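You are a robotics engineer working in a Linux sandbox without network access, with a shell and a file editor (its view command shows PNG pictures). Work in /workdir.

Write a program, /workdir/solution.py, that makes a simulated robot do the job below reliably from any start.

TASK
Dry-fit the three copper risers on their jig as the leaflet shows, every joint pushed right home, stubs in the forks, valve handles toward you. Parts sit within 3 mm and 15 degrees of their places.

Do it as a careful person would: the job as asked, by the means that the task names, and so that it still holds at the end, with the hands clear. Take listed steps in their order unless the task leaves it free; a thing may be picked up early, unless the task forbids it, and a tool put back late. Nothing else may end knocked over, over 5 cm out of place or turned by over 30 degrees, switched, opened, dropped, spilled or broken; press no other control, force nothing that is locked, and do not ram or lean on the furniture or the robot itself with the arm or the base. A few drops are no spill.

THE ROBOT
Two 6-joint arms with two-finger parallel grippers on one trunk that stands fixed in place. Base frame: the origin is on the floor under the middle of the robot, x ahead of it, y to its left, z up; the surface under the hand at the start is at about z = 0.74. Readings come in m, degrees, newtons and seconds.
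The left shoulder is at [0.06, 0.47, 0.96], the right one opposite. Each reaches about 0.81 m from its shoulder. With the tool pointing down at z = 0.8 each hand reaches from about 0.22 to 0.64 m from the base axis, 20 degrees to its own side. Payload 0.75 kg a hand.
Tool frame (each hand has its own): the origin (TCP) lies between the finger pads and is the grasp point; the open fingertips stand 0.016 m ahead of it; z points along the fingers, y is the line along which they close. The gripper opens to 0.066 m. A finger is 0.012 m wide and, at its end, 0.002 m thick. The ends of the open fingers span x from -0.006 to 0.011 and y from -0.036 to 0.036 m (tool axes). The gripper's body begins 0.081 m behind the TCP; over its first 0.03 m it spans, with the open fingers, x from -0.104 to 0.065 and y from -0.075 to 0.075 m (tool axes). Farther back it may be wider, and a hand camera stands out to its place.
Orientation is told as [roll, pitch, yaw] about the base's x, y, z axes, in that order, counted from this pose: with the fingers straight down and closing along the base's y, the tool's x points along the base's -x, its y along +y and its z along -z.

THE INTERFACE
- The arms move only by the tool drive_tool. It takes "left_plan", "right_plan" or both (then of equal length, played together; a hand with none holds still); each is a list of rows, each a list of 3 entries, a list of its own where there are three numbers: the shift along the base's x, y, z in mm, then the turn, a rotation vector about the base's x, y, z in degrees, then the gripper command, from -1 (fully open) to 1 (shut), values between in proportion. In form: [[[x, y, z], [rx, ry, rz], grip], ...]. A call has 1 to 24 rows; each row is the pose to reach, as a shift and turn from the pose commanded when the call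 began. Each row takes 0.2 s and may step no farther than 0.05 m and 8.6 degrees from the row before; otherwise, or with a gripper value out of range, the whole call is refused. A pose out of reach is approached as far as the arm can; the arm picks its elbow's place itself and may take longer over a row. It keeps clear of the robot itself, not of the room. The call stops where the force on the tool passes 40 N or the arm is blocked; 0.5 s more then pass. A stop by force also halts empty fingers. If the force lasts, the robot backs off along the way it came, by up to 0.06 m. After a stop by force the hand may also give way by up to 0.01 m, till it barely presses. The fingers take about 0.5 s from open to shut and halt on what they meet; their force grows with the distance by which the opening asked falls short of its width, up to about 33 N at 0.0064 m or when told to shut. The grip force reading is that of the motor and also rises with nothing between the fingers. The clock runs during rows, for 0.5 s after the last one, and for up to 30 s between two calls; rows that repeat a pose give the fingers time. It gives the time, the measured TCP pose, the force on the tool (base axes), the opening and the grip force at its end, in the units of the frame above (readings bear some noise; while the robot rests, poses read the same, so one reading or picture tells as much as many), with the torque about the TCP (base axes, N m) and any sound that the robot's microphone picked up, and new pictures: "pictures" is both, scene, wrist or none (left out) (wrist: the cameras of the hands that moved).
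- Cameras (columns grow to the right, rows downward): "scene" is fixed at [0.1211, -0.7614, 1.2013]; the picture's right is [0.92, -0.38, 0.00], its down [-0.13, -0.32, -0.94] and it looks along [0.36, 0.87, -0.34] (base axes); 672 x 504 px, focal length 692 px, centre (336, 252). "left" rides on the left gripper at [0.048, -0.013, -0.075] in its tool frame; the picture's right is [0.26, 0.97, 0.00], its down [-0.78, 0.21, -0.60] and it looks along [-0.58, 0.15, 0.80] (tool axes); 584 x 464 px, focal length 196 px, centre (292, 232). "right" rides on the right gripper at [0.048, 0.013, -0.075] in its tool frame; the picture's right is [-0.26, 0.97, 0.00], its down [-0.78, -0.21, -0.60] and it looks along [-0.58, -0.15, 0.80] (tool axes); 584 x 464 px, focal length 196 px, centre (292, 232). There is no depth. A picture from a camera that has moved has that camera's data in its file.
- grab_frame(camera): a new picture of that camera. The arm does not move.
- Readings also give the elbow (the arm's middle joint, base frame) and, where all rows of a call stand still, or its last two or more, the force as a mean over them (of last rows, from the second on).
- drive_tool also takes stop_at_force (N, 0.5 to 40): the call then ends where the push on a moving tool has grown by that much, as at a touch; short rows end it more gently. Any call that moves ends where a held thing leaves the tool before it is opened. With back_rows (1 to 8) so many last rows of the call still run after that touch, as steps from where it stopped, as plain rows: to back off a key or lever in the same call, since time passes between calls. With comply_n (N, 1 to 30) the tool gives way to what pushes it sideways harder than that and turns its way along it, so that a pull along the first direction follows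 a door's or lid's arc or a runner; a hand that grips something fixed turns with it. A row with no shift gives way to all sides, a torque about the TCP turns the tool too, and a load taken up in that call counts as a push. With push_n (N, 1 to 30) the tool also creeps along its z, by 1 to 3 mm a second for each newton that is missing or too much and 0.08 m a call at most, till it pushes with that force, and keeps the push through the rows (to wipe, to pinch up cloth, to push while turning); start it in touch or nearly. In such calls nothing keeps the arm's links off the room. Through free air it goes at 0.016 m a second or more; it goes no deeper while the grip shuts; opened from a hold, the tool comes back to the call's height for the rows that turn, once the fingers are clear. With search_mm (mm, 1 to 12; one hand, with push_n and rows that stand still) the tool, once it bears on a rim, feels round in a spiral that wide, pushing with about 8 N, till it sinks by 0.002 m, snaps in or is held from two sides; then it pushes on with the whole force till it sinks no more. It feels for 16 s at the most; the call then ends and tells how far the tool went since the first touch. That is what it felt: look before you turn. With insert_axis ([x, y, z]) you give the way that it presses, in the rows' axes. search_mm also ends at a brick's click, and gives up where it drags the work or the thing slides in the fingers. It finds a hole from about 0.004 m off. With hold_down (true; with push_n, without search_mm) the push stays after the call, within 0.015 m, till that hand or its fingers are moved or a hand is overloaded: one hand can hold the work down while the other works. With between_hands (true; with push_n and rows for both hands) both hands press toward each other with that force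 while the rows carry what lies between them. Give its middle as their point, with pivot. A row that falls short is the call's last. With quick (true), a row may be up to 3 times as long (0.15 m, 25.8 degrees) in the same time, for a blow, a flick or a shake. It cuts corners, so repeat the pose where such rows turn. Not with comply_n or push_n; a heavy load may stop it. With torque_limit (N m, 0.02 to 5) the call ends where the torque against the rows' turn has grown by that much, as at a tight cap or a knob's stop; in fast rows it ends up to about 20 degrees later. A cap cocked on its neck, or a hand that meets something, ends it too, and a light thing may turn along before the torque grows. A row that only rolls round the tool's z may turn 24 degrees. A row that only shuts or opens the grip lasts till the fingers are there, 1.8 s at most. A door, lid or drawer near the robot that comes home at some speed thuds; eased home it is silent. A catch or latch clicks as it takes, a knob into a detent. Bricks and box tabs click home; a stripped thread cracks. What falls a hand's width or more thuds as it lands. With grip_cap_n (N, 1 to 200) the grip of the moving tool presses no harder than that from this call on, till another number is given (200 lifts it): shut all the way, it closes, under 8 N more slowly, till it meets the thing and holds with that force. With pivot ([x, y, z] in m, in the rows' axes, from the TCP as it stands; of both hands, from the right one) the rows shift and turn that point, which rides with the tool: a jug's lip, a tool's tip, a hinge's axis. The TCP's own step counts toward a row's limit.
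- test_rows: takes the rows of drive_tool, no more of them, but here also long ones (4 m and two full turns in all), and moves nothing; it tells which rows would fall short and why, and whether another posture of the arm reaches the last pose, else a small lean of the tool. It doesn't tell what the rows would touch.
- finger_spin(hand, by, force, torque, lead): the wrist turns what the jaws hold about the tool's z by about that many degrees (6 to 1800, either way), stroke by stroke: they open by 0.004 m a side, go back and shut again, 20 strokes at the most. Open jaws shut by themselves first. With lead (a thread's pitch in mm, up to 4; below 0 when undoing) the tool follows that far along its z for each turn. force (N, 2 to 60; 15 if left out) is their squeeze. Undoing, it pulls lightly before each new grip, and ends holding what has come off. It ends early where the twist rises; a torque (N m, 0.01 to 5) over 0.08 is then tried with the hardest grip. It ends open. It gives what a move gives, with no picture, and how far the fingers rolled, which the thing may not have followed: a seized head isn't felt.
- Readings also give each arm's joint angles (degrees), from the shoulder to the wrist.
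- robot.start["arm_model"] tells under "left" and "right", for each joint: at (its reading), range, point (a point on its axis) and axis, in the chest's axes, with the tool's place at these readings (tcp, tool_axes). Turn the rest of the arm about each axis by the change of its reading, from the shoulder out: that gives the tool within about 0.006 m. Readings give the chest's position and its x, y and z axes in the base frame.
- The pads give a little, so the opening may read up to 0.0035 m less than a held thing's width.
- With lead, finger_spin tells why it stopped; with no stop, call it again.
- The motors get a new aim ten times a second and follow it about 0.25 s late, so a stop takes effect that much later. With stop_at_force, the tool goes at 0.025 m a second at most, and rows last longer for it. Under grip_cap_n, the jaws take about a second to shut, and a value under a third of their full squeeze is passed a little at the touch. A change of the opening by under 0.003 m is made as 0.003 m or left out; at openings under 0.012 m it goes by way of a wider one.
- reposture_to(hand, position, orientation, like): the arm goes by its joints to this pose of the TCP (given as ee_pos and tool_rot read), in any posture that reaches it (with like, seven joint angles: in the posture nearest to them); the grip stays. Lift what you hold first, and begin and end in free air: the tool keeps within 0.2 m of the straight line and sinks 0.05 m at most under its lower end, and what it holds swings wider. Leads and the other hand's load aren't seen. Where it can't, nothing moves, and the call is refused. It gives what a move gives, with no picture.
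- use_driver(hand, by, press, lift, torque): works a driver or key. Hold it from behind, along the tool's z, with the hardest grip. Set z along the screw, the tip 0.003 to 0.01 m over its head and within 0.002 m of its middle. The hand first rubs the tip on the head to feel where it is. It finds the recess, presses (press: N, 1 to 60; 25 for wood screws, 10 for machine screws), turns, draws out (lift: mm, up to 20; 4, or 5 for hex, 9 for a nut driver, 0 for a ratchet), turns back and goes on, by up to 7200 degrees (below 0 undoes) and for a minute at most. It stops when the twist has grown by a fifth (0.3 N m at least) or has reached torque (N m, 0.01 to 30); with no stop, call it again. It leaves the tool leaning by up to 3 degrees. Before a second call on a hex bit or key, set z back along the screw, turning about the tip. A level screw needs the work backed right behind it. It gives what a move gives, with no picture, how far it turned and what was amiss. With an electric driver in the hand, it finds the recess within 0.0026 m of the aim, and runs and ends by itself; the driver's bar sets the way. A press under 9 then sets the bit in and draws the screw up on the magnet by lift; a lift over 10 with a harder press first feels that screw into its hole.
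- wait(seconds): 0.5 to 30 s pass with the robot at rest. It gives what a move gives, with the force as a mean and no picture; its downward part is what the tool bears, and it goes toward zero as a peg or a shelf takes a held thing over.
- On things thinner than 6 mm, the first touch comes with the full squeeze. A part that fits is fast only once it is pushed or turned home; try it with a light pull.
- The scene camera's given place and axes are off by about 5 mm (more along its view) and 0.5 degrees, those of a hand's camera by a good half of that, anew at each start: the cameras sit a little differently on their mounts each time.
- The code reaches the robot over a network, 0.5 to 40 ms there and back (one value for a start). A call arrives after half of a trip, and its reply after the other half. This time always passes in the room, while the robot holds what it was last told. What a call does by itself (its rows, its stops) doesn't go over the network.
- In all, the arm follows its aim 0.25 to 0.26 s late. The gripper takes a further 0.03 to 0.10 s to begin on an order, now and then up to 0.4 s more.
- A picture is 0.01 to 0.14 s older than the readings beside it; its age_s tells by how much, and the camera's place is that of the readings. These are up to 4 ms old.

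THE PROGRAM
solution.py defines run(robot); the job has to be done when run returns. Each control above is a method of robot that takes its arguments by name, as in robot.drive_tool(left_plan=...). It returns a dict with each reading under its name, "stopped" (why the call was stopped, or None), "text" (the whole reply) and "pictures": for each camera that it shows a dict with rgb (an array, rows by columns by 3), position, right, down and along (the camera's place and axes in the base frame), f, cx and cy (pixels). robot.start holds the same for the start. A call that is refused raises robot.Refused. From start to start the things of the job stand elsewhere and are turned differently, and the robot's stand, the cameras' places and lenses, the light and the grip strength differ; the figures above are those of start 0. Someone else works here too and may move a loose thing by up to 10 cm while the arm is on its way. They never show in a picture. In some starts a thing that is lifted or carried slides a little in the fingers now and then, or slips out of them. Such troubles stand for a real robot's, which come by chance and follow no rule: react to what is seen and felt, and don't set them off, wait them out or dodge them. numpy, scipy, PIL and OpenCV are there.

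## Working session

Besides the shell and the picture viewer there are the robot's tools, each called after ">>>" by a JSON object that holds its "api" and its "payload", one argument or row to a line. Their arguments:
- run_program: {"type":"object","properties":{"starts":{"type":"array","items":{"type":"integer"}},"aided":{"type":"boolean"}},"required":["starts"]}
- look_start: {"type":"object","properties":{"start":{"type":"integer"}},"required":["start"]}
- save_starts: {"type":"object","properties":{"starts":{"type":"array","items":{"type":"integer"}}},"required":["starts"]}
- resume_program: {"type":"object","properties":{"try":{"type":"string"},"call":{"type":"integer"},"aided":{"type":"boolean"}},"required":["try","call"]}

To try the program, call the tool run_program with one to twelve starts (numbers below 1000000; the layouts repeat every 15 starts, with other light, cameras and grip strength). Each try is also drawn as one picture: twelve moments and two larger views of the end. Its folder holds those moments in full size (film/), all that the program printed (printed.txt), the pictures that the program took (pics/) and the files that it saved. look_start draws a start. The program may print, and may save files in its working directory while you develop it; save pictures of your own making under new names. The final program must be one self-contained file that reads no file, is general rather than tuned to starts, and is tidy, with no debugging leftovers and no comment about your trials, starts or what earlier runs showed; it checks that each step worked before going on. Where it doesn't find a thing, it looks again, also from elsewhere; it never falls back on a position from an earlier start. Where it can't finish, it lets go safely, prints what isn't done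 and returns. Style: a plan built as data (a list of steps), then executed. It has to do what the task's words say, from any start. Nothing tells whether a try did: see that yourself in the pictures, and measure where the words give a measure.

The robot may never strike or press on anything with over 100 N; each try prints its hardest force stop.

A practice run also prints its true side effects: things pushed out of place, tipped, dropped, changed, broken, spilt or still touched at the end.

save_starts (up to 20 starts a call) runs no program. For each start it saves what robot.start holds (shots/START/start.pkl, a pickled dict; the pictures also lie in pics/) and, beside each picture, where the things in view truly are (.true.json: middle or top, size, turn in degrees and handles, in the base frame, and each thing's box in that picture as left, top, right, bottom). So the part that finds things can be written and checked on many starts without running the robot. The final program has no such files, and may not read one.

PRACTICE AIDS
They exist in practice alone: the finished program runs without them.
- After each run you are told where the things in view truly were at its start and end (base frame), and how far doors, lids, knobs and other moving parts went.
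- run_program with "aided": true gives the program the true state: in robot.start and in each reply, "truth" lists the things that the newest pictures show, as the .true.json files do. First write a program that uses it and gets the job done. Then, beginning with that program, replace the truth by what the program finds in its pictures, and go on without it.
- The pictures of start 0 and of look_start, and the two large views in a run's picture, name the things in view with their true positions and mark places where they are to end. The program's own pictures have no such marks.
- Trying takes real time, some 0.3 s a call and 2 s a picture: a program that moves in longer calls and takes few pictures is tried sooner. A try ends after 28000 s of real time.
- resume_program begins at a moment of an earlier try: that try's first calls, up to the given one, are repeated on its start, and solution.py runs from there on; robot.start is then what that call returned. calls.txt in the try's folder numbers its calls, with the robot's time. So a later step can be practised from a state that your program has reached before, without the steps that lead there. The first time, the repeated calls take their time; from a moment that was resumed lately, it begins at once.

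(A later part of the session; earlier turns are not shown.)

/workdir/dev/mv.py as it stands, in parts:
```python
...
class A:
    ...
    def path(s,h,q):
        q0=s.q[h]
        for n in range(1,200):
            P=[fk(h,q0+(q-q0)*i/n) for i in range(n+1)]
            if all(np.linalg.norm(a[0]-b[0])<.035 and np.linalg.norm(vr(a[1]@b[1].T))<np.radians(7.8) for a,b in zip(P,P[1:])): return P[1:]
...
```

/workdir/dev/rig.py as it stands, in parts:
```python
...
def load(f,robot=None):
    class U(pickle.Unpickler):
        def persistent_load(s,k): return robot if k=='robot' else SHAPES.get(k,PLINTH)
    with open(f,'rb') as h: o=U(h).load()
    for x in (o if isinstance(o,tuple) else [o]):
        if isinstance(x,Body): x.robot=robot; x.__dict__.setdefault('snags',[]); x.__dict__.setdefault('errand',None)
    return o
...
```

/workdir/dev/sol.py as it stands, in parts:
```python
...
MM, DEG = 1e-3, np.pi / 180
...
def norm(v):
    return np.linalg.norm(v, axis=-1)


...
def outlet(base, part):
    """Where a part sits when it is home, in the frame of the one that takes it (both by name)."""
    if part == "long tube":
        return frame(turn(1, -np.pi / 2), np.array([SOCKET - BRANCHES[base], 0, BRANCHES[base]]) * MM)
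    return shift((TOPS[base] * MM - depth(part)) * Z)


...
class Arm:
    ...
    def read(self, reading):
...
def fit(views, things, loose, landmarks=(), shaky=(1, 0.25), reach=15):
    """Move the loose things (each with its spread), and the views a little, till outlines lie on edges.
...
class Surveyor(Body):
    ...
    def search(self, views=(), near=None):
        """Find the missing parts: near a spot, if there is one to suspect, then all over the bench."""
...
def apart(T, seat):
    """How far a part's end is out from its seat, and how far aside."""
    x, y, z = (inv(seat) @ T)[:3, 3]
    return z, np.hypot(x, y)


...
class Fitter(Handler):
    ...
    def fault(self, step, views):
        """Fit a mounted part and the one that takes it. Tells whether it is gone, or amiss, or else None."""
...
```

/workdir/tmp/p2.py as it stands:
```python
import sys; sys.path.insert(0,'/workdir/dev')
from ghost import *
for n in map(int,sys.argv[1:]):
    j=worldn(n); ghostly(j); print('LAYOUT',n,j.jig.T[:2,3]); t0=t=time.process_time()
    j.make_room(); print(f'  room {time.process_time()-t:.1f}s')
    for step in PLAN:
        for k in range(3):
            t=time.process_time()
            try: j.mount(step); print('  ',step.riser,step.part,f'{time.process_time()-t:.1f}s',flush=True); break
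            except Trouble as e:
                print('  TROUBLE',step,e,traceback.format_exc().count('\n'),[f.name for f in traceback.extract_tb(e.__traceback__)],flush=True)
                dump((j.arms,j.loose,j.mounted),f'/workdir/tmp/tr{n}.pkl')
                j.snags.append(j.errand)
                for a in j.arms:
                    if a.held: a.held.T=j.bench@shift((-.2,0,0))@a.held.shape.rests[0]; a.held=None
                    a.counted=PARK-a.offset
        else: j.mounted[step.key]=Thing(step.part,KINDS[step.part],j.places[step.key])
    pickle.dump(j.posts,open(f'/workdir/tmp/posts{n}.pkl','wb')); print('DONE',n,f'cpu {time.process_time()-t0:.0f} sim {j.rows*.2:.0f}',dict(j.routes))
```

```bash
cd /workdir && sed -n 93,135p runs/040_start2/exp.txt | cut -c1-170; ls runs/040_start2/*_s.jpg | sed -n 6,16p; cat tmp/cat.py
```

```text
[267 727s] take elbow@[-211, 18] L c21.0 hold[-22, 0, 28] d12 az28/t0/r-68 > az103/t0/r-66 STAGE[-250, -20, -10]
[273 745s]   sight True 0.73 [-0.7  0.6 -1. ] [-0.  0. -0.] [388.4 115.1 746.2] elbo(385,118,749 t90 y141)
[276 752s]   width 0.0166
[283 775s]   set down
[283 776s] take elbow@[-250, -21] L c21.0 hold[-22, 0, 28] d12 az103/t0/r-66 > az103/t0/r-66 STAGE[-250, -20, -10]
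[286 779s]   sight False 0.05 [ 2.4 -2.3 -0.1] [0. 0. 2.] [350.7  73.3 747.1] elbo(378,90,754 t129 y-178)
[286 779s] RECOVER a elbow is not where it was ['work', 'mount', 'fetch', 'carry', 'take']
[340 950s] search done, missing ['elbow'] ['cap[450, 88, 745]', 'shor[436, 173, 761]', 'shor[476, 160, 760]', 'cap[381, 336, 747]', 'cap[336, -36, 745]', 'long[665, -122,
[340 950s] == recovered, missing ['elbow'] clock 817 cpu 136 mem 433
[340 950s] RECOVER no elbow is to be found ['work', 'mount', 'fetch', 'next_move']
[406 1142s] search done, missing ['elbow'] ['cap[450, 88, 745]', 'shor[436, 173, 761]', 'shor[476, 160, 760]', 'cap[381, 336, 747]', 'cap[336, -36, 745]', 'long[665, -122
[406 1142s] == recovered, missing ['elbow'] clock 1002 cpu 164 mem 433
[406 1142s] RECOVER no elbow is to be found ['work', 'mount', 'fetch', 'next_move']
[430 1200s] search done, missing [] ['cap[450, 88, 745]', 'shor[436, 173, 761]', 'shor[476, 160, 760]', 'cap[381, 336, 747]', 'cap[336, -36, 745]', 'long[665, -122, 746]'
[430 1200s] == recovered, missing [] clock 1068 cpu 173 mem 433
[430 1201s] take elbow@[-216, -10] L c21.0 hold[-22, 0, 28] d12 az140/t0/r-173 > az103/t0/r-126 STAGE[-250, 170, -10]
[433 1207s]   sight True 0.55 [-1.   0.5  0.2] [-0.  0.  1.] [382.1  86.9 747.2] elbo(378,90,754 t129 y-178)
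[437 1214s]   width 0.016
[443 1227s]   set down
[443 1228s] take elbow@[-251, 171] L c21.0 hold[-22, 0, 28] d12 az103/t0/r-126 > az103/t0/r-126 STAGE[-250, 170, -10]
[446 1231s]   sight False 0.25 [-2.2  0.4 -0. ] [ 0. -0. -2.] [348.3 268.1 747.9] elbo(339,278,754 t129 y117)
[446 1231s] RECOVER a elbow is not where it was ['work', 'mount', 'fetch', 'carry', 'take']
[497 1348s] search done, missing ['elbow'] ['cap[450, 88, 745]', 'shor[436, 173, 761]', 'shor[476, 160, 760]', 'cap[381, 336, 747]', 'cap[336, -36, 745]', 'long[665, -122
[497 1348s] == recovered, missing ['elbow'] clock 1237 cpu 196 mem 433
[497 1348s] RECOVER no elbow is to be found ['work', 'mount', 'fetch', 'next_move']
[543 1465s] search done, missing [] ['cap[450, 88, 745]', 'shor[436, 173, 761]', 'shor[476, 160, 760]', 'cap[381, 336, 747]', 'cap[336, -36, 745]', 'long[665, -122, 746]'
[543 1465s] == recovered, missing [] clock 1360 cpu 213 mem 433
[543 1466s] take elbow@[-256, 176] L c21.0 hold[-22, 0, 28] d12 az74/t0/r-175 > az103/t0/r-126 STAGE[-250, 170, -10]
[546 1470s]   sight True 0.52 [ 0.9  1.  -0.1] [ 0.  0. -0.] [345.8 273.6 748.1] elbo(339,278,754 t129 y117)
[549 1475s]   width 0.0156
[555 1485s]   set down
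[555 1486s] take elbow@[-250, 170] L c21.0 hold[-22, 0, 28] d12 az103/t0/r-126 > az103/t0/r-126 STAGE[-250, 170, -10]
[558 1489s]   sight False 0.28 [-0.   0.6 -0.5] [ 0. -0.  6.] [350.7 264.6 747.4] elbo(342,267,749 t90 y110)
[558 1489s] RECOVER a elbow is not where it was ['work', 'mount', 'fetch', 'carry', 'take']
[567 1507s] search done, missing [] ['cap[450, 88, 745]', 'shor[436, 173, 761]', 'shor[476, 160, 760]', 'cap[381, 336, 747]', 'cap[336, -36, 745]', 'long[665, -122, 746]'
[567 1507s] == recovered, missing [] clock 1409 cpu 217 mem 433
[567 1508s] take elbow@[-253, 168] L c21.0 hold[-22, 0, 28] d12 az109/t0/r-135 > az103/t0/r-126 STAGE[-250, 170, -10]
[570 1513s]   sight True 0.74 [ 0.6 -0.6 -0.8] [-0. -0.  0.] [348.8 263.6 746.9] elbo(342,267,749 t90 y110)
[574 1520s]   width 0.0166
[580 1533s]   set down
[580 1533s] take elbow@[-250, 170] L c21.0 hold[-22, 0, 28] d12 az103/t0/r-126 > az103/t0/r-126 STAGE[-250, 170, -10]
[583 1536s]   sight True 0.72 [ 0.4  0.4 -1. ] [-0. -0.  1.] [351.5 267.1 746.8] elbo(345,271,749 t90 y96)
[587 1543s]   width 0.0166
runs/040_start2/0198_s.jpg
runs/040_start2/0214_s.jpg
runs/040_start2/0243_s.jpg
runs/040_start2/0273_s.jpg
runs/040_start2/0286_s.jpg
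runs/040_start2/0433_s.jpg
runs/040_start2/0446_s.jpg
runs/040_start2/0546_s.jpg
runs/040_start2/0558_s.jpg
runs/040_start2/0570_s.jpg
runs/040_start2/0583_s.jpg
import sys,cv2,numpy as np
W=int(sys.argv[1]); ims=[cv2.imread(f) for f in sys.argv[2:]]; H=min(i.shape[0] for i in ims); H=min(H,480)
ims=[cv2.resize(i,None,fx=H/i.shape[0],fy=H/i.shape[0],interpolation=cv2.INTER_AREA) for i in ims]
for i,f in zip(ims,sys.argv[2:]): cv2.putText(i,f.split('/')[-1][:12],(5,20),0,.7,(255,255,255),2)
rows=[np.hstack(ims[i:i+W]) for i in range(0,len(ims),W)]; w=max(r.shape[1] for r in rows)
cv2.imwrite('/workdir/tmp/m.png',np.vstack([np.pad(r,((0,0),(0,w-r.shape[1]),(0,0))) for r in rows]))
```

```bash
cd /workdir && cat tmp/tr.py; python3 - <<'EOF'
import pickle
log=pickle.load(open('/workdir/runs/040_start2/log.pkl','rb'))
for n in list(range(272,287))+list(range(433,447)):
    name,k,r=log[n-1]
    e=[t for t in r.get('truth',[]) if 'elbow' in t['name']]
    print(n,name,len(k.get('left_plan',[])),r.get('left_ee_pos'),r.get('left_tool_rot'),r.get('left_width'),r.get('left_wrist_force'),e and (e[0]['centre'],e[0]['tilt'],e[0]['yaw']))
EOF
```

```text
"trace the jumps of things in the truth of a run, away from the fingertips"
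import sys,pickle,numpy as np
for run in sys.argv[1:]:
    log=pickle.load(open(f'/workdir/runs/{run}/log.pkl','rb')); known=[]; print(run); tips=[]; prev=[]
    for n,(name,k,r) in enumerate(log,1):
        if 'left_ee_pos' in r: tips=tips[-4:]+[np.array(r[a+'_ee_pos']) for a in('left','right')]
        T=r.get('truth') or []
        for t in T:
            c=np.array(t['centre'])
            if not any(a==t['name'] and np.linalg.norm(c-b)<.004 for a,b in known):
                d=min(np.linalg.norm(c-p) for p in tips[-2:])
                gone=[(np.array(p['centre'])*1e3).round().astype(int).tolist()+[p['tilt'],round(p['yaw'])] for p in prev if p['name']==t['name'] and not any(q['name']==p['name'] and np.linalg.norm(np.array(q['centre'])-p['centre'])<.004 for q in T)]
                if n>60 and d>.05 and c[2]<.8: print('  ',n,name,list(k),t['name'],gone,'->',(c*1e3).round(),t['tilt'],round(t['yaw']),f'tip {d*1e3:.0f}')
                known.append((t['name'],c))
        prev=T or prev
272 drive_tool 14 [0.3947, 0.1359, 0.8017] [1.9, -0.5, 100.6] 0.0296 [0.4, -1.0, 0.0] ([0.385, 0.118, 0.749], 90, 141.0)
273 grab_frame 0 None None None None ([0.385, 0.118, 0.749], 90, 141.0)
274 drive_tool 11 [0.3944, 0.1377, 0.7604] [1.7, -0.7, 101.2] 0.0296 [-0.7, -0.1, -0.1] ([0.385, 0.118, 0.749], 90, 141.0)
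275 drive_tool 2 [0.3949, 0.1368, 0.7605] [1.7, -0.5, 101.0] 0.0166 [1.8, -1.9, 0.1] ([0.385, 0.117, 0.749], 90, 171.0)
276 drive_tool 11 [0.3934, 0.1372, 0.8052] [2.0, -0.6, 101.2] 0.0166 [-1.6, 2.6, -0.8] ([0.384, 0.118, 0.794], 90, 167.0)
277 drive_tool 24 [0.3586, 0.113, 0.8452] [-2.0, 1.5, -64.9] 0.0166 [1.5, -1.8, 1.8] ([0.362, 0.122, 0.834], 90, 45.0)
278 drive_tool 22 [0.3395, 0.0987, 0.8076] [-0.3, -2.1, 174.6] 0.0166 [1.0, -1.5, 0.3] ([0.349, 0.08, 0.796], 90, -89.0)
279 drive_tool 10 [0.3387, 0.0967, 0.7677] [-0.2, -1.9, 174.7] 0.0166 [0.2, -2.0, -0.3] ([0.347, 0.078, 0.762], 68, -36.0)
280 drive_tool 9 [0.3381, 0.0975, 0.762] [-0.4, -2.1, 174.8] 0.0166 [-0.8, 0.5, 8.1] ([0.347, 0.079, 0.757], 68, -36.0)
281 drive_tool 3 [0.3383, 0.098, 0.7621] [-0.6, -2.1, 174.8] 0.0166 [1.2, -1.0, -1.2] ([0.347, 0.08, 0.757], 68, -36.0)
282 drive_tool 2 [0.3375, 0.0984, 0.7624] [-0.7, -2.4, 174.9] 0.0296 [-0.3, 1.9, -1.3] ([0.378, 0.09, 0.754], 129, -178.0)
283 drive_tool 11 [0.3368, 0.0989, 0.8023] [-0.9, -2.7, 174.7] 0.0296 [-1.9, 3.8, -0.3] ([0.378, 0.09, 0.754], 129, -178.0)
284 drive_tool 2 [0.337, 0.0987, 0.8025] [-0.8, -2.7, 174.7] 0.0296 [-3.0, 2.1, -0.9] ([0.378, 0.09, 0.754], 129, -178.0)
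285 drive_tool 5 [0.3382, 0.0975, 0.8024] [-0.5, -2.2, 174.5] 0.0296 [-1.1, 0.4, -1.0] ([0.378, 0.09, 0.754], 129, -178.0)
286 grab_frame 0 None None None None ([0.378, 0.09, 0.754], 129, -178.0)
433 grab_frame 0 None None None None ([0.378, 0.09, 0.754], 129, -178.0)
434 drive_tool 11 [0.3827, 0.0809, 0.7631] [-1.3, 1.9, -40.6] 0.0296 [-0.7, 0.4, -0.5] ([0.378, 0.09, 0.754], 129, -178.0)
435 drive_tool 7 [0.3818, 0.0821, 0.762] [-1.2, 2.3, -40.7] 0.0296 [1.1, 0.5, 0.8] ([0.378, 0.09, 0.754], 129, -178.0)
436 drive_tool 2 [0.3813, 0.0819, 0.7624] [-1.4, 2.4, -41.1] 0.016 [-0.7, 2.4, -0.7] ([0.375, 0.089, 0.755], 103, 175.0)
437 drive_tool 11 [0.3812, 0.0811, 0.8065] [-1.5, 2.3, -41.2] 0.016 [2.6, -2.7, -0.9] ([0.375, 0.089, 0.8], 104, 175.0)
438 drive_tool 20 [0.3301, 0.2724, 0.8059] [-1.5, -1.0, -125.3] 0.016 [0.5, -0.5, -1.2] ([0.344, 0.273, 0.799], 104, 91.0)
439 drive_tool 10 [0.3289, 0.2734, 0.7668] [-2.0, -1.0, -124.7] 0.016 [-2.1, 2.1, -1.2] ([0.342, 0.273, 0.76], 104, 91.0)
440 drive_tool 8 [0.3297, 0.2735, 0.7601] [-1.9, -0.8, -125.3] 0.0158 [-2.5, 1.5, 4.1] ([0.343, 0.273, 0.754], 105, 93.0)
441 drive_tool 3 [0.3297, 0.2735, 0.76] [-1.9, -0.8, -125.3] 0.0156 [0.3, 0.1, -1.4] ([0.343, 0.273, 0.754], 106, 93.0)
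442 drive_tool 2 [0.3294, 0.2736, 0.7601] [-2.0, -0.8, -125.3] 0.0288 [-1.6, 1.1, -0.8] ([0.338, 0.278, 0.754], 129, 115.0)
443 drive_tool 10 [0.3293, 0.2726, 0.7996] [-2.0, -1.0, -125.3] 0.0288 [-1.9, 1.0, -0.4] ([0.339, 0.278, 0.754], 129, 117.0)
444 drive_tool 2 [0.3295, 0.2725, 0.7997] [-2.0, -1.0, -125.3] 0.0288 [-2.2, 0.8, -0.7] ([0.339, 0.278, 0.754], 129, 117.0)
445 drive_tool 5 [0.3301, 0.2725, 0.8009] [-1.7, -0.9, -125.2] 0.0288 [0.1, -1.0, -0.5] ([0.339, 0.278, 0.754], 129, 117.0)
446 grab_frame 0 None None None None ([0.339, 0.278, 0.754], 129, 117.0)
```

```bash
cd /workdir && for r in 5 3 10 8 13; do echo == $r; grep "  fault" runs/040_start$r/exp.txt | sed 's/ medi(.*//' | cut -c1-150 | awk '{ $2=""; print }' | grep -v "None 0.[5-9][0-9] 0.[6-9]" ; done; grep -v "watch\| q " tmp/g1.txt | cut -c1-200 | tail -20
```

```text
== 5
[373  fault None 0.60 0.59 medi[-0.2 0.2 0.3|-1 -1 -0] elbo[0.5 -0.3 0.1|1 -1 -1] rel 0.0
[507  fault None 0.61 0.59 elbo[0.8 -0.2 0.7|-0 0 2] long[0.5 0.6 -0.5|0 -2 -1] rel 0.3
[537  fault None 0.63 0.51 long[0.3 0.0 -0.0|0 -1 -1] cap[1.0 0.7 -0.6|0 -1 0] rel -0.6
[605  fault None 0.63 0.41 long[0.1 -0.2 -0.3|0 -0 1] cap[0.9 -0.3 -0.7|-0 1 1] rel -0.8
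[651  fault None 0.68 0.55 long[-0.3 -0.3 -0.3|-0 -1 -2] cap[0.8 0.5 -1.7|-0 -0 -1] rel -1.0
[684  fault None 0.56 0.56 tee[1.0 -0.3 0.1|0 1 -0] shor[0.5 -0.1 0.5|1 -0 0] rel 0.5
[825  fault None 0.63 0.51 blue[0.5 0.2 -1.1|-0 -1 1] arre[-0.2 0.2 0.4|0 1 0] rel 1.4
[856  fault None 0.65 0.52 red [0.1 0.7 -0.4|-0 -1 -0] arre[-0.1 0.6 0.7|0 -0 0] rel 1.0
[864  fault None 0.60 0.54 long[-0.7 -0.3 0.2|0 0 -1] cap[0.5 0.2 0.1|0 -2 1] rel -1.2
[872  fault None 0.62 0.52 long[-0.2 -0.5 0.2|-0 1 1] cap[0.1 -0.5 0.0|-0 -1 1] rel -0.3
[882  fault None 0.58 0.44 long[-0.2 -0.6 -0.3|-0 -1 -2] cap[0.8 0.4 -1.3|0 -1 -4] rel -1.0
[910  fault amiss 0.61 0.43 blue[0.2 -0.0 -0.6|0 -1 0] arre[0.0 0.0 0.0|0 0 0] rel 0.5
[928  fault None 0.68 0.52 red [0.7 -0.8 -0.9|-0 -1 0] arre[-0.0 -0.5 0.5|-0 -0 0] rel 1.2
== 3
[438  fault None 0.64 0.58 long[0.6 0.4 -0.4|0 -1 -0] cap[1.6 0.4 -0.5|0 -2 2] rel -1.0
[467  fault None 0.71 0.53 long[-0.1 0.3 -0.2|0 -1 -0] cap[0.5 0.5 -0.9|-0 1 1] rel -0.6
[502  fault amiss 0.60 0.29 long[1.3 0.2 -0.8|-0 -4 -2] cap[0.0 0.0 0.0|0 0 0] rel 1.2
[510  fault amiss 0.45 0.17 long[0.8 0.3 -0.9|0 -2 0] cap[0.0 0.0 0.0|0 0 0] rel 0.7
[518  fault amiss 0.53 0.23 long[0.0 0.0 -0.9|-0 -3 -2] cap[0.0 0.0 0.0|0 0 0] rel -0.1
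[538  fault None 0.60 0.47 long[-0.1 0.7 -0.9|0 -1 0] cap[0.8 0.1 -1.3|0 1 0] rel -0.9
[547  fault None 0.53 0.39 long[0.1 0.6 -0.7|-0 -2 1] cap[-0.3 0.8 -1.4|0 -0 -2] rel 0.4
[746  fault None 0.64 0.45 blue[0.1 2.3 -0.4|-1 -0 -1] arre[-0.7 1.0 0.8|-3 0 -0] rel 1.2
[775  fault None 0.65 0.50 red [-0.6 0.9 -0.3|-1 -2 0] arre[-1.5 1.1 0.2|-0 -1 0] rel 0.1
[783  fault None 0.63 0.56 long[0.2 -0.8 -0.6|0 0 1] cap[0.1 -1.8 -0.5|-0 -1 -2] rel 0.2
[792  fault None 0.62 0.57 long[0.0 -0.7 0.2|0 -0 -1] cap[-0.3 -0.4 -0.1|-0 -0 -0] rel 0.3
[801  fault None 0.58 0.42 long[0.3 0.5 -0.5|0 -3 -1] cap[-0.4 0.2 -2.0|0 0 1] rel 0.7
[825  fault amiss 0.66 0.32 blue[0.2 2.4 -0.6|-1 -1 -0] arre[0.0 0.0 0.0|0 0 0] rel 0.5
[833  fault amiss 0.52 0.36 blue[-0.0 2.3 -0.5|0 -0 0] arre[0.0 0.0 0.0|0 0 0] rel 0.4
[852  fault amiss 0.64 0.45 blue[1.7 1.2 -0.4|-1 -0 1] arre[0.0 0.0 0.0|0 0 0] rel 0.4
[859  fault amiss 0.63 0.43 blue[1.7 1.9 -0.2|-1 -0 1] arre[0.0 0.0 0.0|0 0 0] rel 0.1
[867  fault amiss 0.66 0.35 blue[1.8 1.8 -0.2|-0 0 1] arre[0.0 0.0 0.0|0 0 0] rel 0.2
[886  fault amiss 0.64 0.36 blue[2.0 1.9 -0.4|-1 -0 1] arre[0.0 0.0 0.0|0 0 0] rel 0.3
[894  fault amiss 0.46 0.38 blue[1.1 2.2 -0.1|-0 1 1] arre[0.0 0.0 0.0|0 0 0] rel 0.2
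[902  fault amiss 0.61 0.38 blue[1.6 2.7 -0.2|-0 -0 1] arre[0.0 0.0 0.0|0 0 0] rel 0.1
[909  fault None 0.69 0.47 red [-0.3 -0.0 -0.9|-1 -2 1] arre[-0.8 0.6 0.7|-1 0 -0] rel 1.3
== 10
[562  fault None 0.66 0.54 long[-0.4 0.9 -0.3|0 -0 -0] cap[0.7 0.9 -1.0|-0 0 -1] rel -1.1
[592  fault None 0.47 0.55 long[0.2 -0.5 -0.2|-0 2 0] cap[0.1 -1.0 1.5|-0 -1 3] rel 0.1
[650  fault amiss 0.59 0.32 long[-0.3 0.3 -0.4|-0 -3 -0] cap[-3.8 0.5 -1.7|-0 -1 -1] rel 3.5
[658  fault amiss 0.33 0.23 long[0.3 -0.4 -1.0|-0 1 -4] cap[0.0 0.0 0.0|0 0 0] rel 0.2
[666  fault amiss 0.49 0.21 long[-0.2 0.3 -0.5|-0 -1 -1] cap[0.0 0.0 0.0|0 0 0] rel -0.2
[688  fault None 0.56 0.41 long[-0.2 0.2 -0.6|-0 -3 0] cap[-0.4 -0.8 -1.0|0 -2 0] rel 0.2
[697  fault None 0.64 0.33 long[0.4 0.4 -0.7|0 -3 -1] cap[-1.3 1.3 -1.2|0 -1 2] rel 1.8
[914  fault None 0.66 0.54 red [-0.1 0.6 -0.5|-0 -1 -2] arre[-0.2 0.4 1.0|0 -0 0] rel 1.3
[928  fault None 0.49 0.50 long[-0.1 0.3 0.7|0 -1 1] cap[0.1 -0.8 -0.4|-0 0 -1] rel -0.1
[937  fault amiss 0.52 0.29 long[-0.8 -0.1 -0.5|0 -3 1] cap[0.0 0.0 0.0|0 0 0] rel -0.8
[945  fault None 0.66 0.31 long[-0.5 0.7 0.1|0 -2 -1] cap[-0.8 -0.5 -1.4|0 -1 -2] rel 0.3
[970  fault None 0.63 0.49 blue[0.4 -0.1 -0.6|0 -1 -2] arre[0.3 -0.3 0.7|-0 -1 -0] rel 1.1
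[978  fault None 0.72 0.58 red [-0.2 0.3 -0.6|-0 -1 -1] arre[-0.7 -0.3 0.7|-0 -1 -0] rel 1.1
== 8
[330  fault None 0.49 0.61 medi[-0.4 0.1 0.6|-1 -2 -0] elbo[-0.5 -0.3 0.5|-1 -1 1] rel 0.2
[496  fault None 0.47 0.55 elbo[0.1 0.3 1.3|0 1 2] long[0.7 0.0 -0.9|0 -4 -1] rel -0.2
[526  fault None 0.68 0.57 long[0.1 0.9 0.1|0 -0 -1] cap[1.1 0.9 -0.8|0 -1 -0] rel -1.0
[636  fault amiss 0.58 0.30 long[0.0 0.3 -0.9|0 -5 1] cap[0.0 0.0 0.0|0 0 0] rel -0.2
[644  fault amiss 0.40 0.23 long[0.3 -1.0 -1.1|-0 -3 -2] cap[0.0 0.0 0.0|0 0 0] rel 0.2
[652  fault amiss 0.37 0.24 long[0.3 0.9 -0.3|0 -1 -2] cap[0.0 0.0 0.0|0 0 0] rel 0.2
[679  fault amiss 0.55 0.47 long[0.3 0.7 0.2|0 -1 -0] cap[-2.5 0.7 -0.4|-0 -1 -1] rel 2.8
[687  fault None 0.46 0.42 long[-0.2 0.8 0.6|0 -1 -1] cap[2.6 -0.6 -0.4|0 -0 -0] rel -2.8
[834  fault None 0.21 0.67 shor[-0.1 0.5 0.0|1 -0 -0] red [0.8 -2.0 -0.2|1 -1 -0] rel 0.1
[895  fault None 0.67 0.59 red [0.7 0.1 -0.5|0 -1 1] arre[0.2 -0.2 1.1|1 -1 -0] rel 1.3
[903  fault None 0.67 0.54 long[0.0 0.5 -0.1|-0 -1 0] cap[-0.2 0.9 -0.5|-0 -1 1] rel 0.2
[920  fault amiss 0.52 0.23 long[0.3 0.4 -1.0|-0 1 -2] cap[0.0 0.0 0.0|0 0 0] rel 0.3
[928  fault amiss 0.57 0.07 long[0.0 0.6 -0.9|-0 -2 -0] cap[0.0 0.0 0.0|0 0 0] rel -0.0
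[1009  fault amiss 0.15 0.13 long[-0.0 0.5 0.6|0 -1 -1] cap[0.0 0.0 0.0|0 0 0] rel -0.0
[1017  fault amiss 0.16 0.13 long[0.2 0.6 -0.1|0 -1 0] cap[0.0 0.0 0.0|0 0 0] rel 0.2
[1042  fault None 0.62 0.51 blue[-0.2 0.3 -0.1|0 -0 1] arre[-0.4 0.4 0.2|-0 -0 -0] rel 0.2
[1050  fault None 0.73 0.46 red [0.7 -0.7 -0.0|1 -1 1] arre[0.4 -0.6 0.8|-1 -0 -0] rel 0.7
== 13
[95  fault None 0.61 0.50 flan[-0.1 0.1 0.3|-0 0 0] medi[0.0 -0.3 -0.2|-1 0 -0] rel -0.5
[266  fault None 0.56 0.59 medi[-0.0 0.2 0.3|0 0 0] tee[0.6 -0.3 -0.5|-1 1 2] rel -0.9
[308  fault None 0.55 0.55 medi[0.2 0.2 -0.0|-1 -2 0] elbo[-0.5 -0.1 0.2|1 -2 0] rel 0.5
[434  fault amiss 0.49 0.26 medi[-0.4 -0.4 -0.5|-0 1 -0] tee[0.0 0.0 0.0|0 0 0] rel 0.5
[443  fault amiss 0.21 0.25 medi[-1.6 0.5 -0.6|1 -1 -0] tee[0.0 0.0 0.0|0 0 0] rel 0.6
[496  fault amiss 0.53 0.20 flan[0.3 0.2 0.1|-0 0 -0] medi[0.0 0.0 0.0|0 0 0] rel -0.1
[505  fault amiss 0.58 0.24 flan[0.1 -0.2 0.2|0 -0 0] medi[0.0 0.0 0.0|0 0 0] rel -0.2
LAYOUT 1 [0.54 0.1 ]
    take cap@[59, -20] L c12.8 hold[0, 0, 11] d12 az-40/t20/r-0 > az-70/t20/r-1 STAGE[-220, -200, -11]
  room 24.0s
    take medium tube@[-41, 172] L c4.4 hold[0, 0, 38] d8 az-110/t31/r-0 > az-90/t30/r-0
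   cold medium tube 12.5s
    take medium tube@[-137, 173] L c3.0 hold[0, 0, 38] d8 az41/t60/r0 > az-78/t60/r-0
   hot medium tube 6.9s
    take medium tube@[-89, 219] L c6.2 hold[0, 0, 59] d12 az21/t49/r0 > az-90/t50/r-0
   return medium tube 9.5s
    take tee@[-195, 175] L c6.5 hold[0, 0, 44] d12 az99/t31/r180 > az-90/t60/r-0
   cold tee 2.0s
    take tee@[-259, -106] L c7.0 hold[0, 0, 44] d12 az172/t15/r-88 > az-105/t90/r-0
   hot tee 1.3s
    take elbow@[-138, 37] L c10.4 hold[-22, 0, 28] d12 az-148/t10/r2 > az-0/t10/r-1 STAGE[-150, -30, -10]
```

```bash
cd /workdir && cat > tmp/fin.py <<'EOF'
"final truth against the nominal places"
import sys,pickle,re,numpy as np
NOM={'medium':[(0,80,800),(0,0,800),(0,-80,796.5)],'tee':[(-8,80,845),(-8,0,845)],'elbow':[(-9.7,-80,835.4)],'long':[(-59.8,80,845),(-59.8,0,845),(-63.3,-80,845)],
'cap':[(-100.9,80,845),(-100.9,0,845),(-104.4,-80,845)],'short':[(0,80,879.5),(0,0,879.5)],'valve':[(-11,80,914),(-11,0,914)],'arrester':[(0,80,966),(0,0,966)]}
def judge(T,x0,y0):
    out=[];worst=0
    for t in T:
        k=next((k for k in NOM if k in t['name']),None)
        if not k: continue
        c=np.array(t['centre'])*1e3-(x0,y0,0); d=c-np.array(NOM[k]); i=np.linalg.norm(d,axis=1).argmin(); e=np.linalg.norm(d[i]); worst=max(worst,e)
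        if e>1.9: out.append(f"{'HCR'[i] if k!='elbow' else 'R'}-{k}({d[i][0]:.0f},{d[i][1]:.0f},{d[i][2]:.0f})={e:.1f}")
    return worst,out
if __name__=='__main__':
  for run in sys.argv[1:]:
    log=pickle.load(open(f'/workdir/runs/{run}/log.pkl','rb')); L=open(f'/workdir/runs/{run}/exp.txt').read().split('\n')
    jig=[float(x) for x in re.search(r'jig \[ *([-\d.]+) +([-\d.]+)',[l for l in L if 'survey jig' in l][0]).groups()]
    x0=round((jig[0]-545)/50)*50+545; y0=round(jig[1]/50)*50
    T=next(x[2]['truth'] for x in log[::-1] if x[2].get('truth')); w,o=judge(T,x0,y0)
    print(run,len(log),len(T),f'worst {w:.1f}',*o)
EOF
python3 tmp/fin.py 040_start{5,3,10,8,13}; ps aux | grep p2.py | head -3; grep -v "watch\| q " tmp/g1.txt | cut -c1-200 | tail -5; ls runs/040_start3 | grep -v jpg | grep -v pkl
```

```text
040_start5 930 16 worst 2.6 R-cap(1,1,-2)=2.6
040_start3 911 16 worst 3.2 R-elbow(-0,1,2)=1.9 C-cap(1,-2,0)=2.2 R-cap(-1,1,-3)=3.2 C-short(1,2,-0)=2.3 H-arrester(-2,1,0)=2.2
040_start10 980 16 worst 4.3 R-elbow(-1,1,3)=3.1 R-long(-2,1,-1)=2.2 R-cap(-2,0,-4)=4.3 H-arrester(-2,0,0)=2.0
040_start8 1052 16 worst 128.5 C-long(-84,-1,-97)=128.5 R-cap(-4,-29,-98)=102.3
040_start13 802 16 worst 277.2 C-medium(-19,-16,-19)=31.3 C-tee(-150,22,-96)=179.4 R-long(100,-125,-97)=187.3 H-cap(-85,142,-98)=192.4 C-long(-94,-31,-97)=138.7 C-cap(-102,-30,-98)=144.7 R-long(-40,-110,-91)=148.2 R-cap(-161,-43,-98)=193.0 H-short(-128,12,-118)=174.2 C-short(-242,-67,-118)=277.2 C-valve(-142,-103,-149)=230.2 H-arrester(79,153,-186)=253.5
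agent     9772  0.0  0.0   4320  2696 ?        S    03:46   0:00 grep p2.py
   cold arrester 3.4s
    take arrester@[68, -129] R c2.8 hold[0, 0, 42] d2 az61/t50/r0 > az151/t50/r0 STAGE[-220, -170, 22]
    take arrester@[-220, -170] L c2.3 hold[0, 0, 33] d2 az-90/t60/r-0 > az-54/t60/r-0
   hot arrester 2.7s
DONE 1 cpu 117 sim 798 {(28, True): 82, 't': 31.31097215200009, (28, False): 3, (15, True): 2, (15, False): 2, (8, False): 1}
calls.txt
exp.txt
film
film.png
fits
pics
printed.txt
solution.py
```

```bash
cd /workdir && cat > tmp/ff.py <<'EOF'
"two-stage fault fits against the truth"
import sys,re; sys.path.insert(0,'/workdir/dev'); sys.path.insert(0,'/workdir/tmp')
from rig import *
import glob
from fin import NOM
for run in sys.argv[2:]:
    L=open(f'/workdir/runs/{run}/exp.txt').read().split('\n')
    jig=[float(x) for x in re.search(r'jig \[ *([-\d.]+) +([-\d.]+)',[l for l in L if 'survey jig' in l][0]).groups()]
    x0=round((jig[0]-545)/50)*50+545; y0=round(jig[1]/50)*50
    for f in sorted(glob.glob(f'/workdir/runs/{run}/fits/*fault.pkl')):
        V,things,loose,a,k,seen=load(f); base,part=loose
        if not any(n in part.name for n in sys.argv[1].split(',')): continue
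        for v in V: v.rgb=cv2.imdecode(v.rgb,1)
        place=part.T; P0=part.middle; out=''
        s=fit(V,things,loose,*a,**k); out+=f'{s[base]:.2f} {s[part]:.2f} {((part.middle-P0)/MM).round(1)}'.ljust(32)
        for _ in range(2):
            if s[part]<.5: part.T=base.T@outlet(base.name,part.name)
            s=fit(V,things,loose,*a,**k); out+=f'| {s[base]:.2f} {s[part]:.2f} {((part.middle-P0)/MM).round(1)} rel {apart(part.T,base.T@outlet(base.name,part.name))[0]/MM:.1f}'.ljust(44)
        key=next(n for n in NOM if n in part.name); N=np.array(NOM[key]); n=N[np.abs(N[:,1]+y0-P0[1]/MM).argmin()]
        d=[np.array(t['centre'])*1e3-(x0,y0,0)-n for t in seen if key in t['name']]; d=min(d,key=norm) if d else None
        print(run[4:],f[-14:-10],part.name[:5],int(n[1]),out,None if d is None or norm(d)>30 else d.round(),flush=True)
EOF
export OMP_NUM_THREADS=1; (python3 tmp/ff.py cap,arrester 040_start3 040_start5 > tmp/f1.txt 2>&1 &); python3 tmp/ff.py cap,arrester 040_start10 040_start8 > tmp/f2.txt 2>&1; sleep 20; cat tmp/f1.txt tmp/f2.txt
```

```text
start3 0438 cap 0 0.64 0.58 [ 1.6  0.4 -0.5]      | 0.64 0.57 [ 1.7  0.5 -0.6] rel -1.1       | 0.65 0.56 [ 1.7  0.5 -0.6] rel -1.1        [ 1.  0. -1.]
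start3 0467 cap 80 0.71 0.53 [ 0.5  0.5 -0.9]      | 0.73 0.54 [ 0.6  0.5 -1.1] rel -0.9       | 0.74 0.54 [ 0.6  0.5 -1.2] rel -1.4        [ 1.  0. -1.]
start3 0502 cap -80 0.60 0.29 [-1.1  0.2 -2.6]      | 0.62 0.45 [-1.2  1.  -4.2] rel 3.7        | 0.64 0.41 [-0.7  0.7 -4.3] rel 4.1         [-2.  1. -4.]
start3 0510 cap -80 0.44 0.17 [-0.4  0.7 -1.3]      | 0.59 0.39 [-1.   0.4 -3.5] rel 2.4        | 0.65 0.46 [-0.8  1.  -4.2] rel 2.3         [-2.  1. -4.]
start3 0518 cap -80 0.52 0.22 [-0.5  0.7 -1.7]      | 0.57 0.44 [-1.2  1.1 -4.1] rel 1.5        | 0.58 0.46 [-1.1  1.  -4.2] rel 1.2         [-2.  1. -4.]
start3 0538 cap -80 0.59 0.47 [ 0.8  0.1 -1.3]      | 0.64 0.53 [ 0.6  0.5 -2.3] rel -1.0       | 0.65 0.55 [ 0.5  0.5 -2.6] rel -1.1        [-1.  1. -3.]
start3 0547 cap -80 0.53 0.38 [-0.3  0.8 -1.4]      | 0.74 0.61 [-0.3  1.  -2.7] rel 0.4        | 0.59 0.65 [-0.4  1.1 -2.7] rel -0.3        [-1.  1. -3.]
start3 0746 arres 0 0.65 0.46 [-0.7  1.   0.8]      | 0.69 0.62 [-0.2  2.7  0.5] rel 1.0        | 0.70 0.64 [-0.3  2.9  0.6] rel 1.2         None
start3 0775 arres 80 0.65 0.50 [-1.5  1.1  0.2]      | 0.69 0.58 [-2.2  1.8  0.8] rel 0.8        | 0.69 0.58 [-2.4  2.   0.9] rel 1.0         [-2.  1.  0.]
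start3 0783 cap 0 0.63 0.56 [ 0.1 -1.8 -0.5]      | 0.62 0.55 [ 0.3 -2.  -0.5] rel 0.1        | 0.62 0.56 [ 0.5 -2.2 -0.5] rel 0.1         [-0. -2.  0.]
start3 0792 cap 80 0.61 0.57 [-0.3 -0.4 -0.1]      | 0.64 0.55 [-0.3 -0.5 -0.1] rel 0.1        | 0.50 0.58 [-0.2 -0.4 -0.2] rel 0.2         [-0. -1.  0.]
start3 0801 cap -80 0.58 0.43 [-0.6  0.3 -1.9]      | 0.59 0.63 [-0.6  0.9 -2.8] rel 1.0        | 0.54 0.63 [-0.7  0.9 -2.8] rel 1.1         [-1.  1. -3.]
start3 0825 arres 0 0.66 0.33 [-0.1  1.9  0.2]      | 0.67 0.54 [-0.7  3.4  0.3] rel 0.9        | 0.68 0.53 [-0.7  3.5  0.4] rel 1.1         None
start3 0833 arres 0 0.52 0.34 [-0.2  2.5  0. ]      | 0.67 0.40 [-0.1  2.9 -0.6] rel 0.1        | 0.67 0.47 [0.1 3.7 0.5] rel 1.4            None
start3 0852 arres 0 0.63 0.45 [1.1 1.4 0.7]         | 0.69 0.51 [1.9 1.9 0.6] rel 1.2           | 0.69 0.52 [2.  2.  0.9] rel 1.5            None
start3 0859 arres 0 0.63 0.43 [ 1.5  2.1 -0. ]      | 0.68 0.53 [1.9 3.1 0.4] rel 0.8           | 0.68 0.53 [2.  3.3 0.7] rel 1.2            None
start3 0867 arres 0 0.66 0.35 [0.9 1.3 0.3]         | 0.68 0.62 [1.4 2.9 0.2] rel 0.4           | 0.68 0.62 [1.4 2.9 0.2] rel 0.4            None
start3 0886 arres 0 0.64 0.36 [1.3 2.3 0.7]         | 0.68 0.54 [2.5 3.3 1.1] rel 1.6           | 0.68 0.55 [2.7 3.3 1.4] rel 1.8            None
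start3 0894 arres 0 0.46 0.38 [0.9 2.1 0.1]         | 0.64 0.49 [1.9 3.5 0.6] rel 0.9           | 0.64 0.50 [1.9 3.7 0.6] rel 0.9            None
start3 0902 arres 0 0.61 0.38 [0.9 3.  0.6]         | 0.69 0.41 [1.9 4.1 0.7] rel 1.1           | 0.68 0.42 [ 2.4  4.6 -0.2] rel 0.3         None
start3 0909 arres 80 0.69 0.45 [-0.8  0.5  0.6]      | 0.70 0.49 [-2.   0.4  0.2] rel 0.9        | 0.70 0.49 [-2.1  0.4  0.3] rel 1.0         [-2.  1.  0.]
start5 0537 cap 0 0.63 0.51 [ 0.9  0.7 -0.6]      | 0.64 0.53 [ 1.3  0.6 -0.7] rel -0.9       | 0.63 0.53 [ 1.6  0.5 -0.8] rel -1.1        [ 1.  0. -1.]
start5 0605 cap 80 0.63 0.42 [ 0.9 -0.2 -0.7]      | 0.63 0.43 [ 1.1 -0.4 -0.8] rel -0.9       | 0.63 0.43 [ 1.1 -0.3 -0.9] rel -0.8        [ 1. -1. -1.]
start5 0651 cap -80 0.68 0.54 [ 0.7  0.5 -1.7]      | 0.71 0.55 [ 1.   1.  -1.9] rel -1.2       | 0.71 0.55 [ 1.   1.1 -1.9] rel -1.2        [ 1.  1. -2.]
start5 0825 arres 0 0.63 0.51 [-0.2  0.2  0.3]      | 0.63 0.52 [-0.1  0.5  0.1] rel 1.6        | 0.63 0.54 [-0.   0.8 -0.2] rel 1.6         [-1. -1.  0.]
start5 0856 arres 80 0.65 0.52 [-0.2  0.6  0.7]      | 0.67 0.52 [-0.3  0.9  1.1] rel 1.4        | 0.67 0.55 [-0.6  1.   1.1] rel 1.4         None
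start5 0864 cap 0 0.59 0.54 [0.5 0.2 0.1]         | 0.59 0.53 [0.7 0.1 0.3] rel -1.5          | 0.60 0.54 [0.7 0.  0.4] rel -1.5           [-0.  0.  0.]
start5 0872 cap 80 0.62 0.53 [ 0.1 -0.5  0. ]      | 0.63 0.55 [ 0.2 -0.6 -0. ] rel -0.1       | 0.54 0.49 [ 0.5 -0.8 -0.1] rel -0.6        [-0. -1.  0.]
start5 0882 cap -80 0.58 0.44 [ 0.9  0.3 -1.3]      | 0.59 0.43 [ 0.8  0.9 -1.4] rel -0.9       | 0.60 0.42 [ 0.8  0.9 -1.6] rel -0.9        [ 1.  1. -2.]
start5 0910 arres 0 0.61 0.43 [-0.1  0.1  0.2]      | 0.62 0.49 [-0.1 -0.2  0.3] rel 1.0        | 0.62 0.47 [-0.1  0.   0. ] rel 0.9         [-1. -1.  0.]
start5 0920 arres 0 0.70 0.63 [-0.8  0.6 -0.1]      | 0.70 0.63 [-0.9  1.  -0.3] rel 1.0        | 0.70 0.62 [-1.1  1.1 -0.5] rel 1.1         [-1. -1.  0.]
start5 0928 arres 80 0.68 0.52 [-0.  -0.5  0.5]      | 0.69 0.53 [ 0.1 -0.7  0.5] rel 1.5        | 0.69 0.53 [ 0.1 -0.8  0.5] rel 1.7         None
start10 0562 cap 0 0.66 0.54 [ 0.7  0.9 -1. ]      | 0.66 0.55 [ 0.7  0.8 -1.1] rel -1.0       | 0.65 0.56 [ 0.7  0.9 -1.3] rel -1.0        [ 1.  1. -1.]
start10 0592 cap 80 0.48 0.55 [ 0.1 -1.   1.5]      | 0.48 0.58 [ 0.3 -1.   1.6] rel 0.1        | 0.50 0.58 [ 0.5 -1.1  1.5] rel -0.4        [ 1. -2. -1.]
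start10 0650 cap -80 0.58 0.30 [-4.1  0.6 -1.7]      | 0.75 0.36 [-3.   1.4 -3.3] rel 2.5        | 0.77 0.39 [-3.   1.6 -3.7] rel 2.5         [-6.  2. -4.]
start10 0658 cap -80 0.33 0.23 [-2.7  1.2 -1.5]      | 0.45 0.33 [-2.8  1.9 -1.8] rel 3.3        | 0.53 0.36 [-2.9  3.3 -0.3] rel 3.9         [-6.  2. -4.]
start10 0666 cap -80 0.50 0.21 [-2.5  1.  -2.1]      | 0.51 0.23 [-3.5  1.2 -2.4] rel 3.4        | 0.59 0.25 [-2.1  1.  -2.6] rel 2.1         [-6.  2. -4.]
start10 0688 cap -80 0.58 0.42 [-0.4 -0.9 -0.9]      | 0.69 0.40 [-0.6 -0.7 -1.6] rel 0.7        | 0.70 0.56 [-0.7 -0.3 -2.9] rel 0.9         [-2.  0. -4.]
start10 0697 cap -80 0.64 0.30 [-1.1  1.3 -1.2]      | 0.71 0.44 [-1.   0.5 -2.8] rel 2.1        | 0.73 0.51 [-0.6 -0.  -3.7] rel 2.0         [-2.  0. -4.]
start10 0859 arres 0 0.66 0.64 [-0.2 -0.3  0.7]      | 0.66 0.65 [-0.2 -0.3  1.1] rel 1.4        | 0.66 0.65 [-0.1 -0.3  1.3] rel 1.6         None
start10 0914 arres 80 0.66 0.55 [-0.2  0.5  1. ]      | 0.66 0.56 [-0.4  0.6  1.2] rel 1.6        | 0.66 0.62 [-0.7  0.6  1.2] rel 1.6         [-2.  0.  0.]
start10 0921 cap 0 0.64 0.65 [ 0.4  0.5 -0.1]      | 0.65 0.66 [ 0.6  0.5 -0.2] rel -0.7       | 0.62 0.66 [ 0.7  0.5 -0.2] rel -0.7        [-0.  0.  0.]
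start10 0928 cap 80 0.49 0.50 [ 0.1 -0.8 -0.4]      | 0.54 0.54 [ 0.3 -1.1 -0.9] rel 0.1        | 0.55 0.55 [ 0.4 -1.1 -0.9] rel 0.1         [-1. -1.  0.]
start10 0937 cap -80 0.53 0.27 [-1.2  0.6 -0.4]      | 0.58 0.56 [-0.4 -0.1 -3.7] rel -0.5       | 0.60 0.59 [-0.4  0.  -3.9] rel -0.7        [-2.  0. -4.]
start10 0945 cap -80 0.66 0.31 [-0.8 -0.5 -1.5]      | 0.65 0.46 [-1.6  0.8 -1.8] rel 1.0        | 0.65 0.48 [-1.7  0.8 -1.6] rel 1.1         [-2.  0. -4.]
start10 0970 arres 0 0.64 0.50 [ 0.3 -0.4  0.8]      | 0.65 0.54 [-0.6 -0.3  0.4] rel 1.0        | 0.66 0.57 [-0.4 -0.4  0.4] rel 1.2         None
start10 0978 arres 80 0.72 0.59 [-0.7 -0.4  0.7]      | 0.73 0.58 [-0.7 -0.4  0.8] rel 1.2        | 0.73 0.59 [-0.7 -0.5  0.9] rel 1.3         [-2.  0.  0.]
start8 0526 cap 0 0.70 0.57 [ 1.1  1.  -0.8]      | 0.68 0.55 [ 1.1  1.2 -0.7] rel -1.0       | 0.69 0.56 [ 1.   1.  -0.7] rel -1.0        [ 1.  1. -1.]
start8 0589 cap 80 0.67 0.62 [ 0.7 -0.9 -0.6]      | 0.72 0.61 [ 1.1 -0.8 -0.7] rel -1.1       | 0.72 0.61 [ 1.2 -0.8 -0.8] rel -1.0        [ 1.  0. -1.]
start8 0636 cap -80 0.56 0.32 [-0.3 -1.7 -0.5]      | 0.56 0.37 [ 1.3 -0.3 -5.1] rel -0.6       | 0.63 0.36 [ 1.2 -0.4 -5.3] rel -0.9        [-7.  0. -6.]
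start8 0644 cap -80 0.40 0.24 [ 0.8 -0.  -1.4]      | 0.60 0.34 [ 0.1  0.3 -3.8] rel 0.5        | 0.65 0.36 [ 0.2  0.4 -5.1] rel 0.4         [-7.  0. -6.]
start8 0652 cap -80 0.37 0.25 [ 0.7  1.4 -1.5]      | 0.67 0.34 [ 0.5  2.8 -2.2] rel -0.2       | 0.81 0.37 [ 0.2  2.9 -2.1] rel 0.1         [-7.  0. -6.]
start8 0679 cap -80 0.55 0.47 [-2.5  0.7 -0.4]      | 0.56 0.48 [-2.6  0.8 -1.4] rel 3.2        | 0.58 0.45 [-1.7  1.  -1.9] rel 2.3         [-5.  2. -4.]
start8 0687 cap -80 0.45 0.42 [ 2.6 -0.6 -0.4]      | 0.42 0.30 [ 1.4 -0.6 -0.2] rel -1.4       | 0.41 0.35 [ 2.4 -0.7 -0.4] rel -2.5        [-5.  2. -4.]
start8 0865 arres 0 0.71 0.63 [-0.3  0.5  0. ]      | 0.71 0.63 [-0.4  1.  -0.1] rel 0.8        | 0.72 0.63 [-0.3  1.2 -0.1] rel 0.9         [-1.  0.  0.]
start8 0895 arres 80 0.67 0.59 [ 0.2 -0.1  1.1]      | 0.68 0.59 [0.2 0.  1.2] rel 1.5           | 0.68 0.60 [0.2 0.1 1.3] rel 1.6            None
start8 0903 cap 0 0.66 0.54 [-0.2  0.9 -0.4]      | 0.69 0.60 [-0.5  1.4  0.1] rel 0.9        | 0.65 0.59 [-0.6  1.6  0.2] rel 0.9         [-1.  1.  0.]
start8 0911 cap 80 0.71 0.62 [ 0.2 -0.1 -0.1]      | 0.70 0.59 [ 0.4 -0.1 -0.1] rel -1.1       | 0.69 0.55 [ 0.6 -0.2 -0.1] rel -1.3        [-0.  0.  0.]
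start8 0920 cap -80 0.40 0.28 [ 1.4  0.7 -0.7]      | 0.75 0.30 [ 0.1  1.6 -2.6] rel 0.4        | 0.68 0.44 [-3.6  2.1 -3.4] rel 5.1         [-5.  2. -4.]
start8 0928 cap -80 0.50 0.16 [-3.5  1.2 -1.3]      | 0.68 0.13 [-1.2  1.5 -1.6] rel 1.4        | 0.70 0.41 [-3.5  2.1 -3.8] rel 4.3         [-5.  2. -4.]
start8 1009 cap -80 0.16 0.14 [ 1.5 -0.5  0.7]      | 0.16 0.14 [1.9 0.6 1.2] rel -1.9          | 0.21 0.13 [2.  2.5 1. ] rel -2.2           None
start8 1017 cap -80 0.16 0.13 [ 1.2 -1.3  3.2]      | 0.17 0.21 [ 1.1  2.  -2.1] rel -0.0       | 0.24 0.18 [ 2.3  3.6 -2.6] rel -0.9        None
start8 1042 arres 0 0.62 0.51 [-0.5  0.4  0.2]      | 0.62 0.52 [-0.6  0.6  0. ] rel 0.2        | 0.62 0.53 [-0.6  0.8 -0. ] rel 0.3         [0. 0. 0.]
start8 1050 arres 80 0.74 0.45 [ 0.5 -0.6  0.7]      | 0.74 0.47 [ 0.4 -1.1  1.1] rel 0.9        | 0.74 0.47 [ 0.4 -1.1  1.3] rel 1.0         None
```

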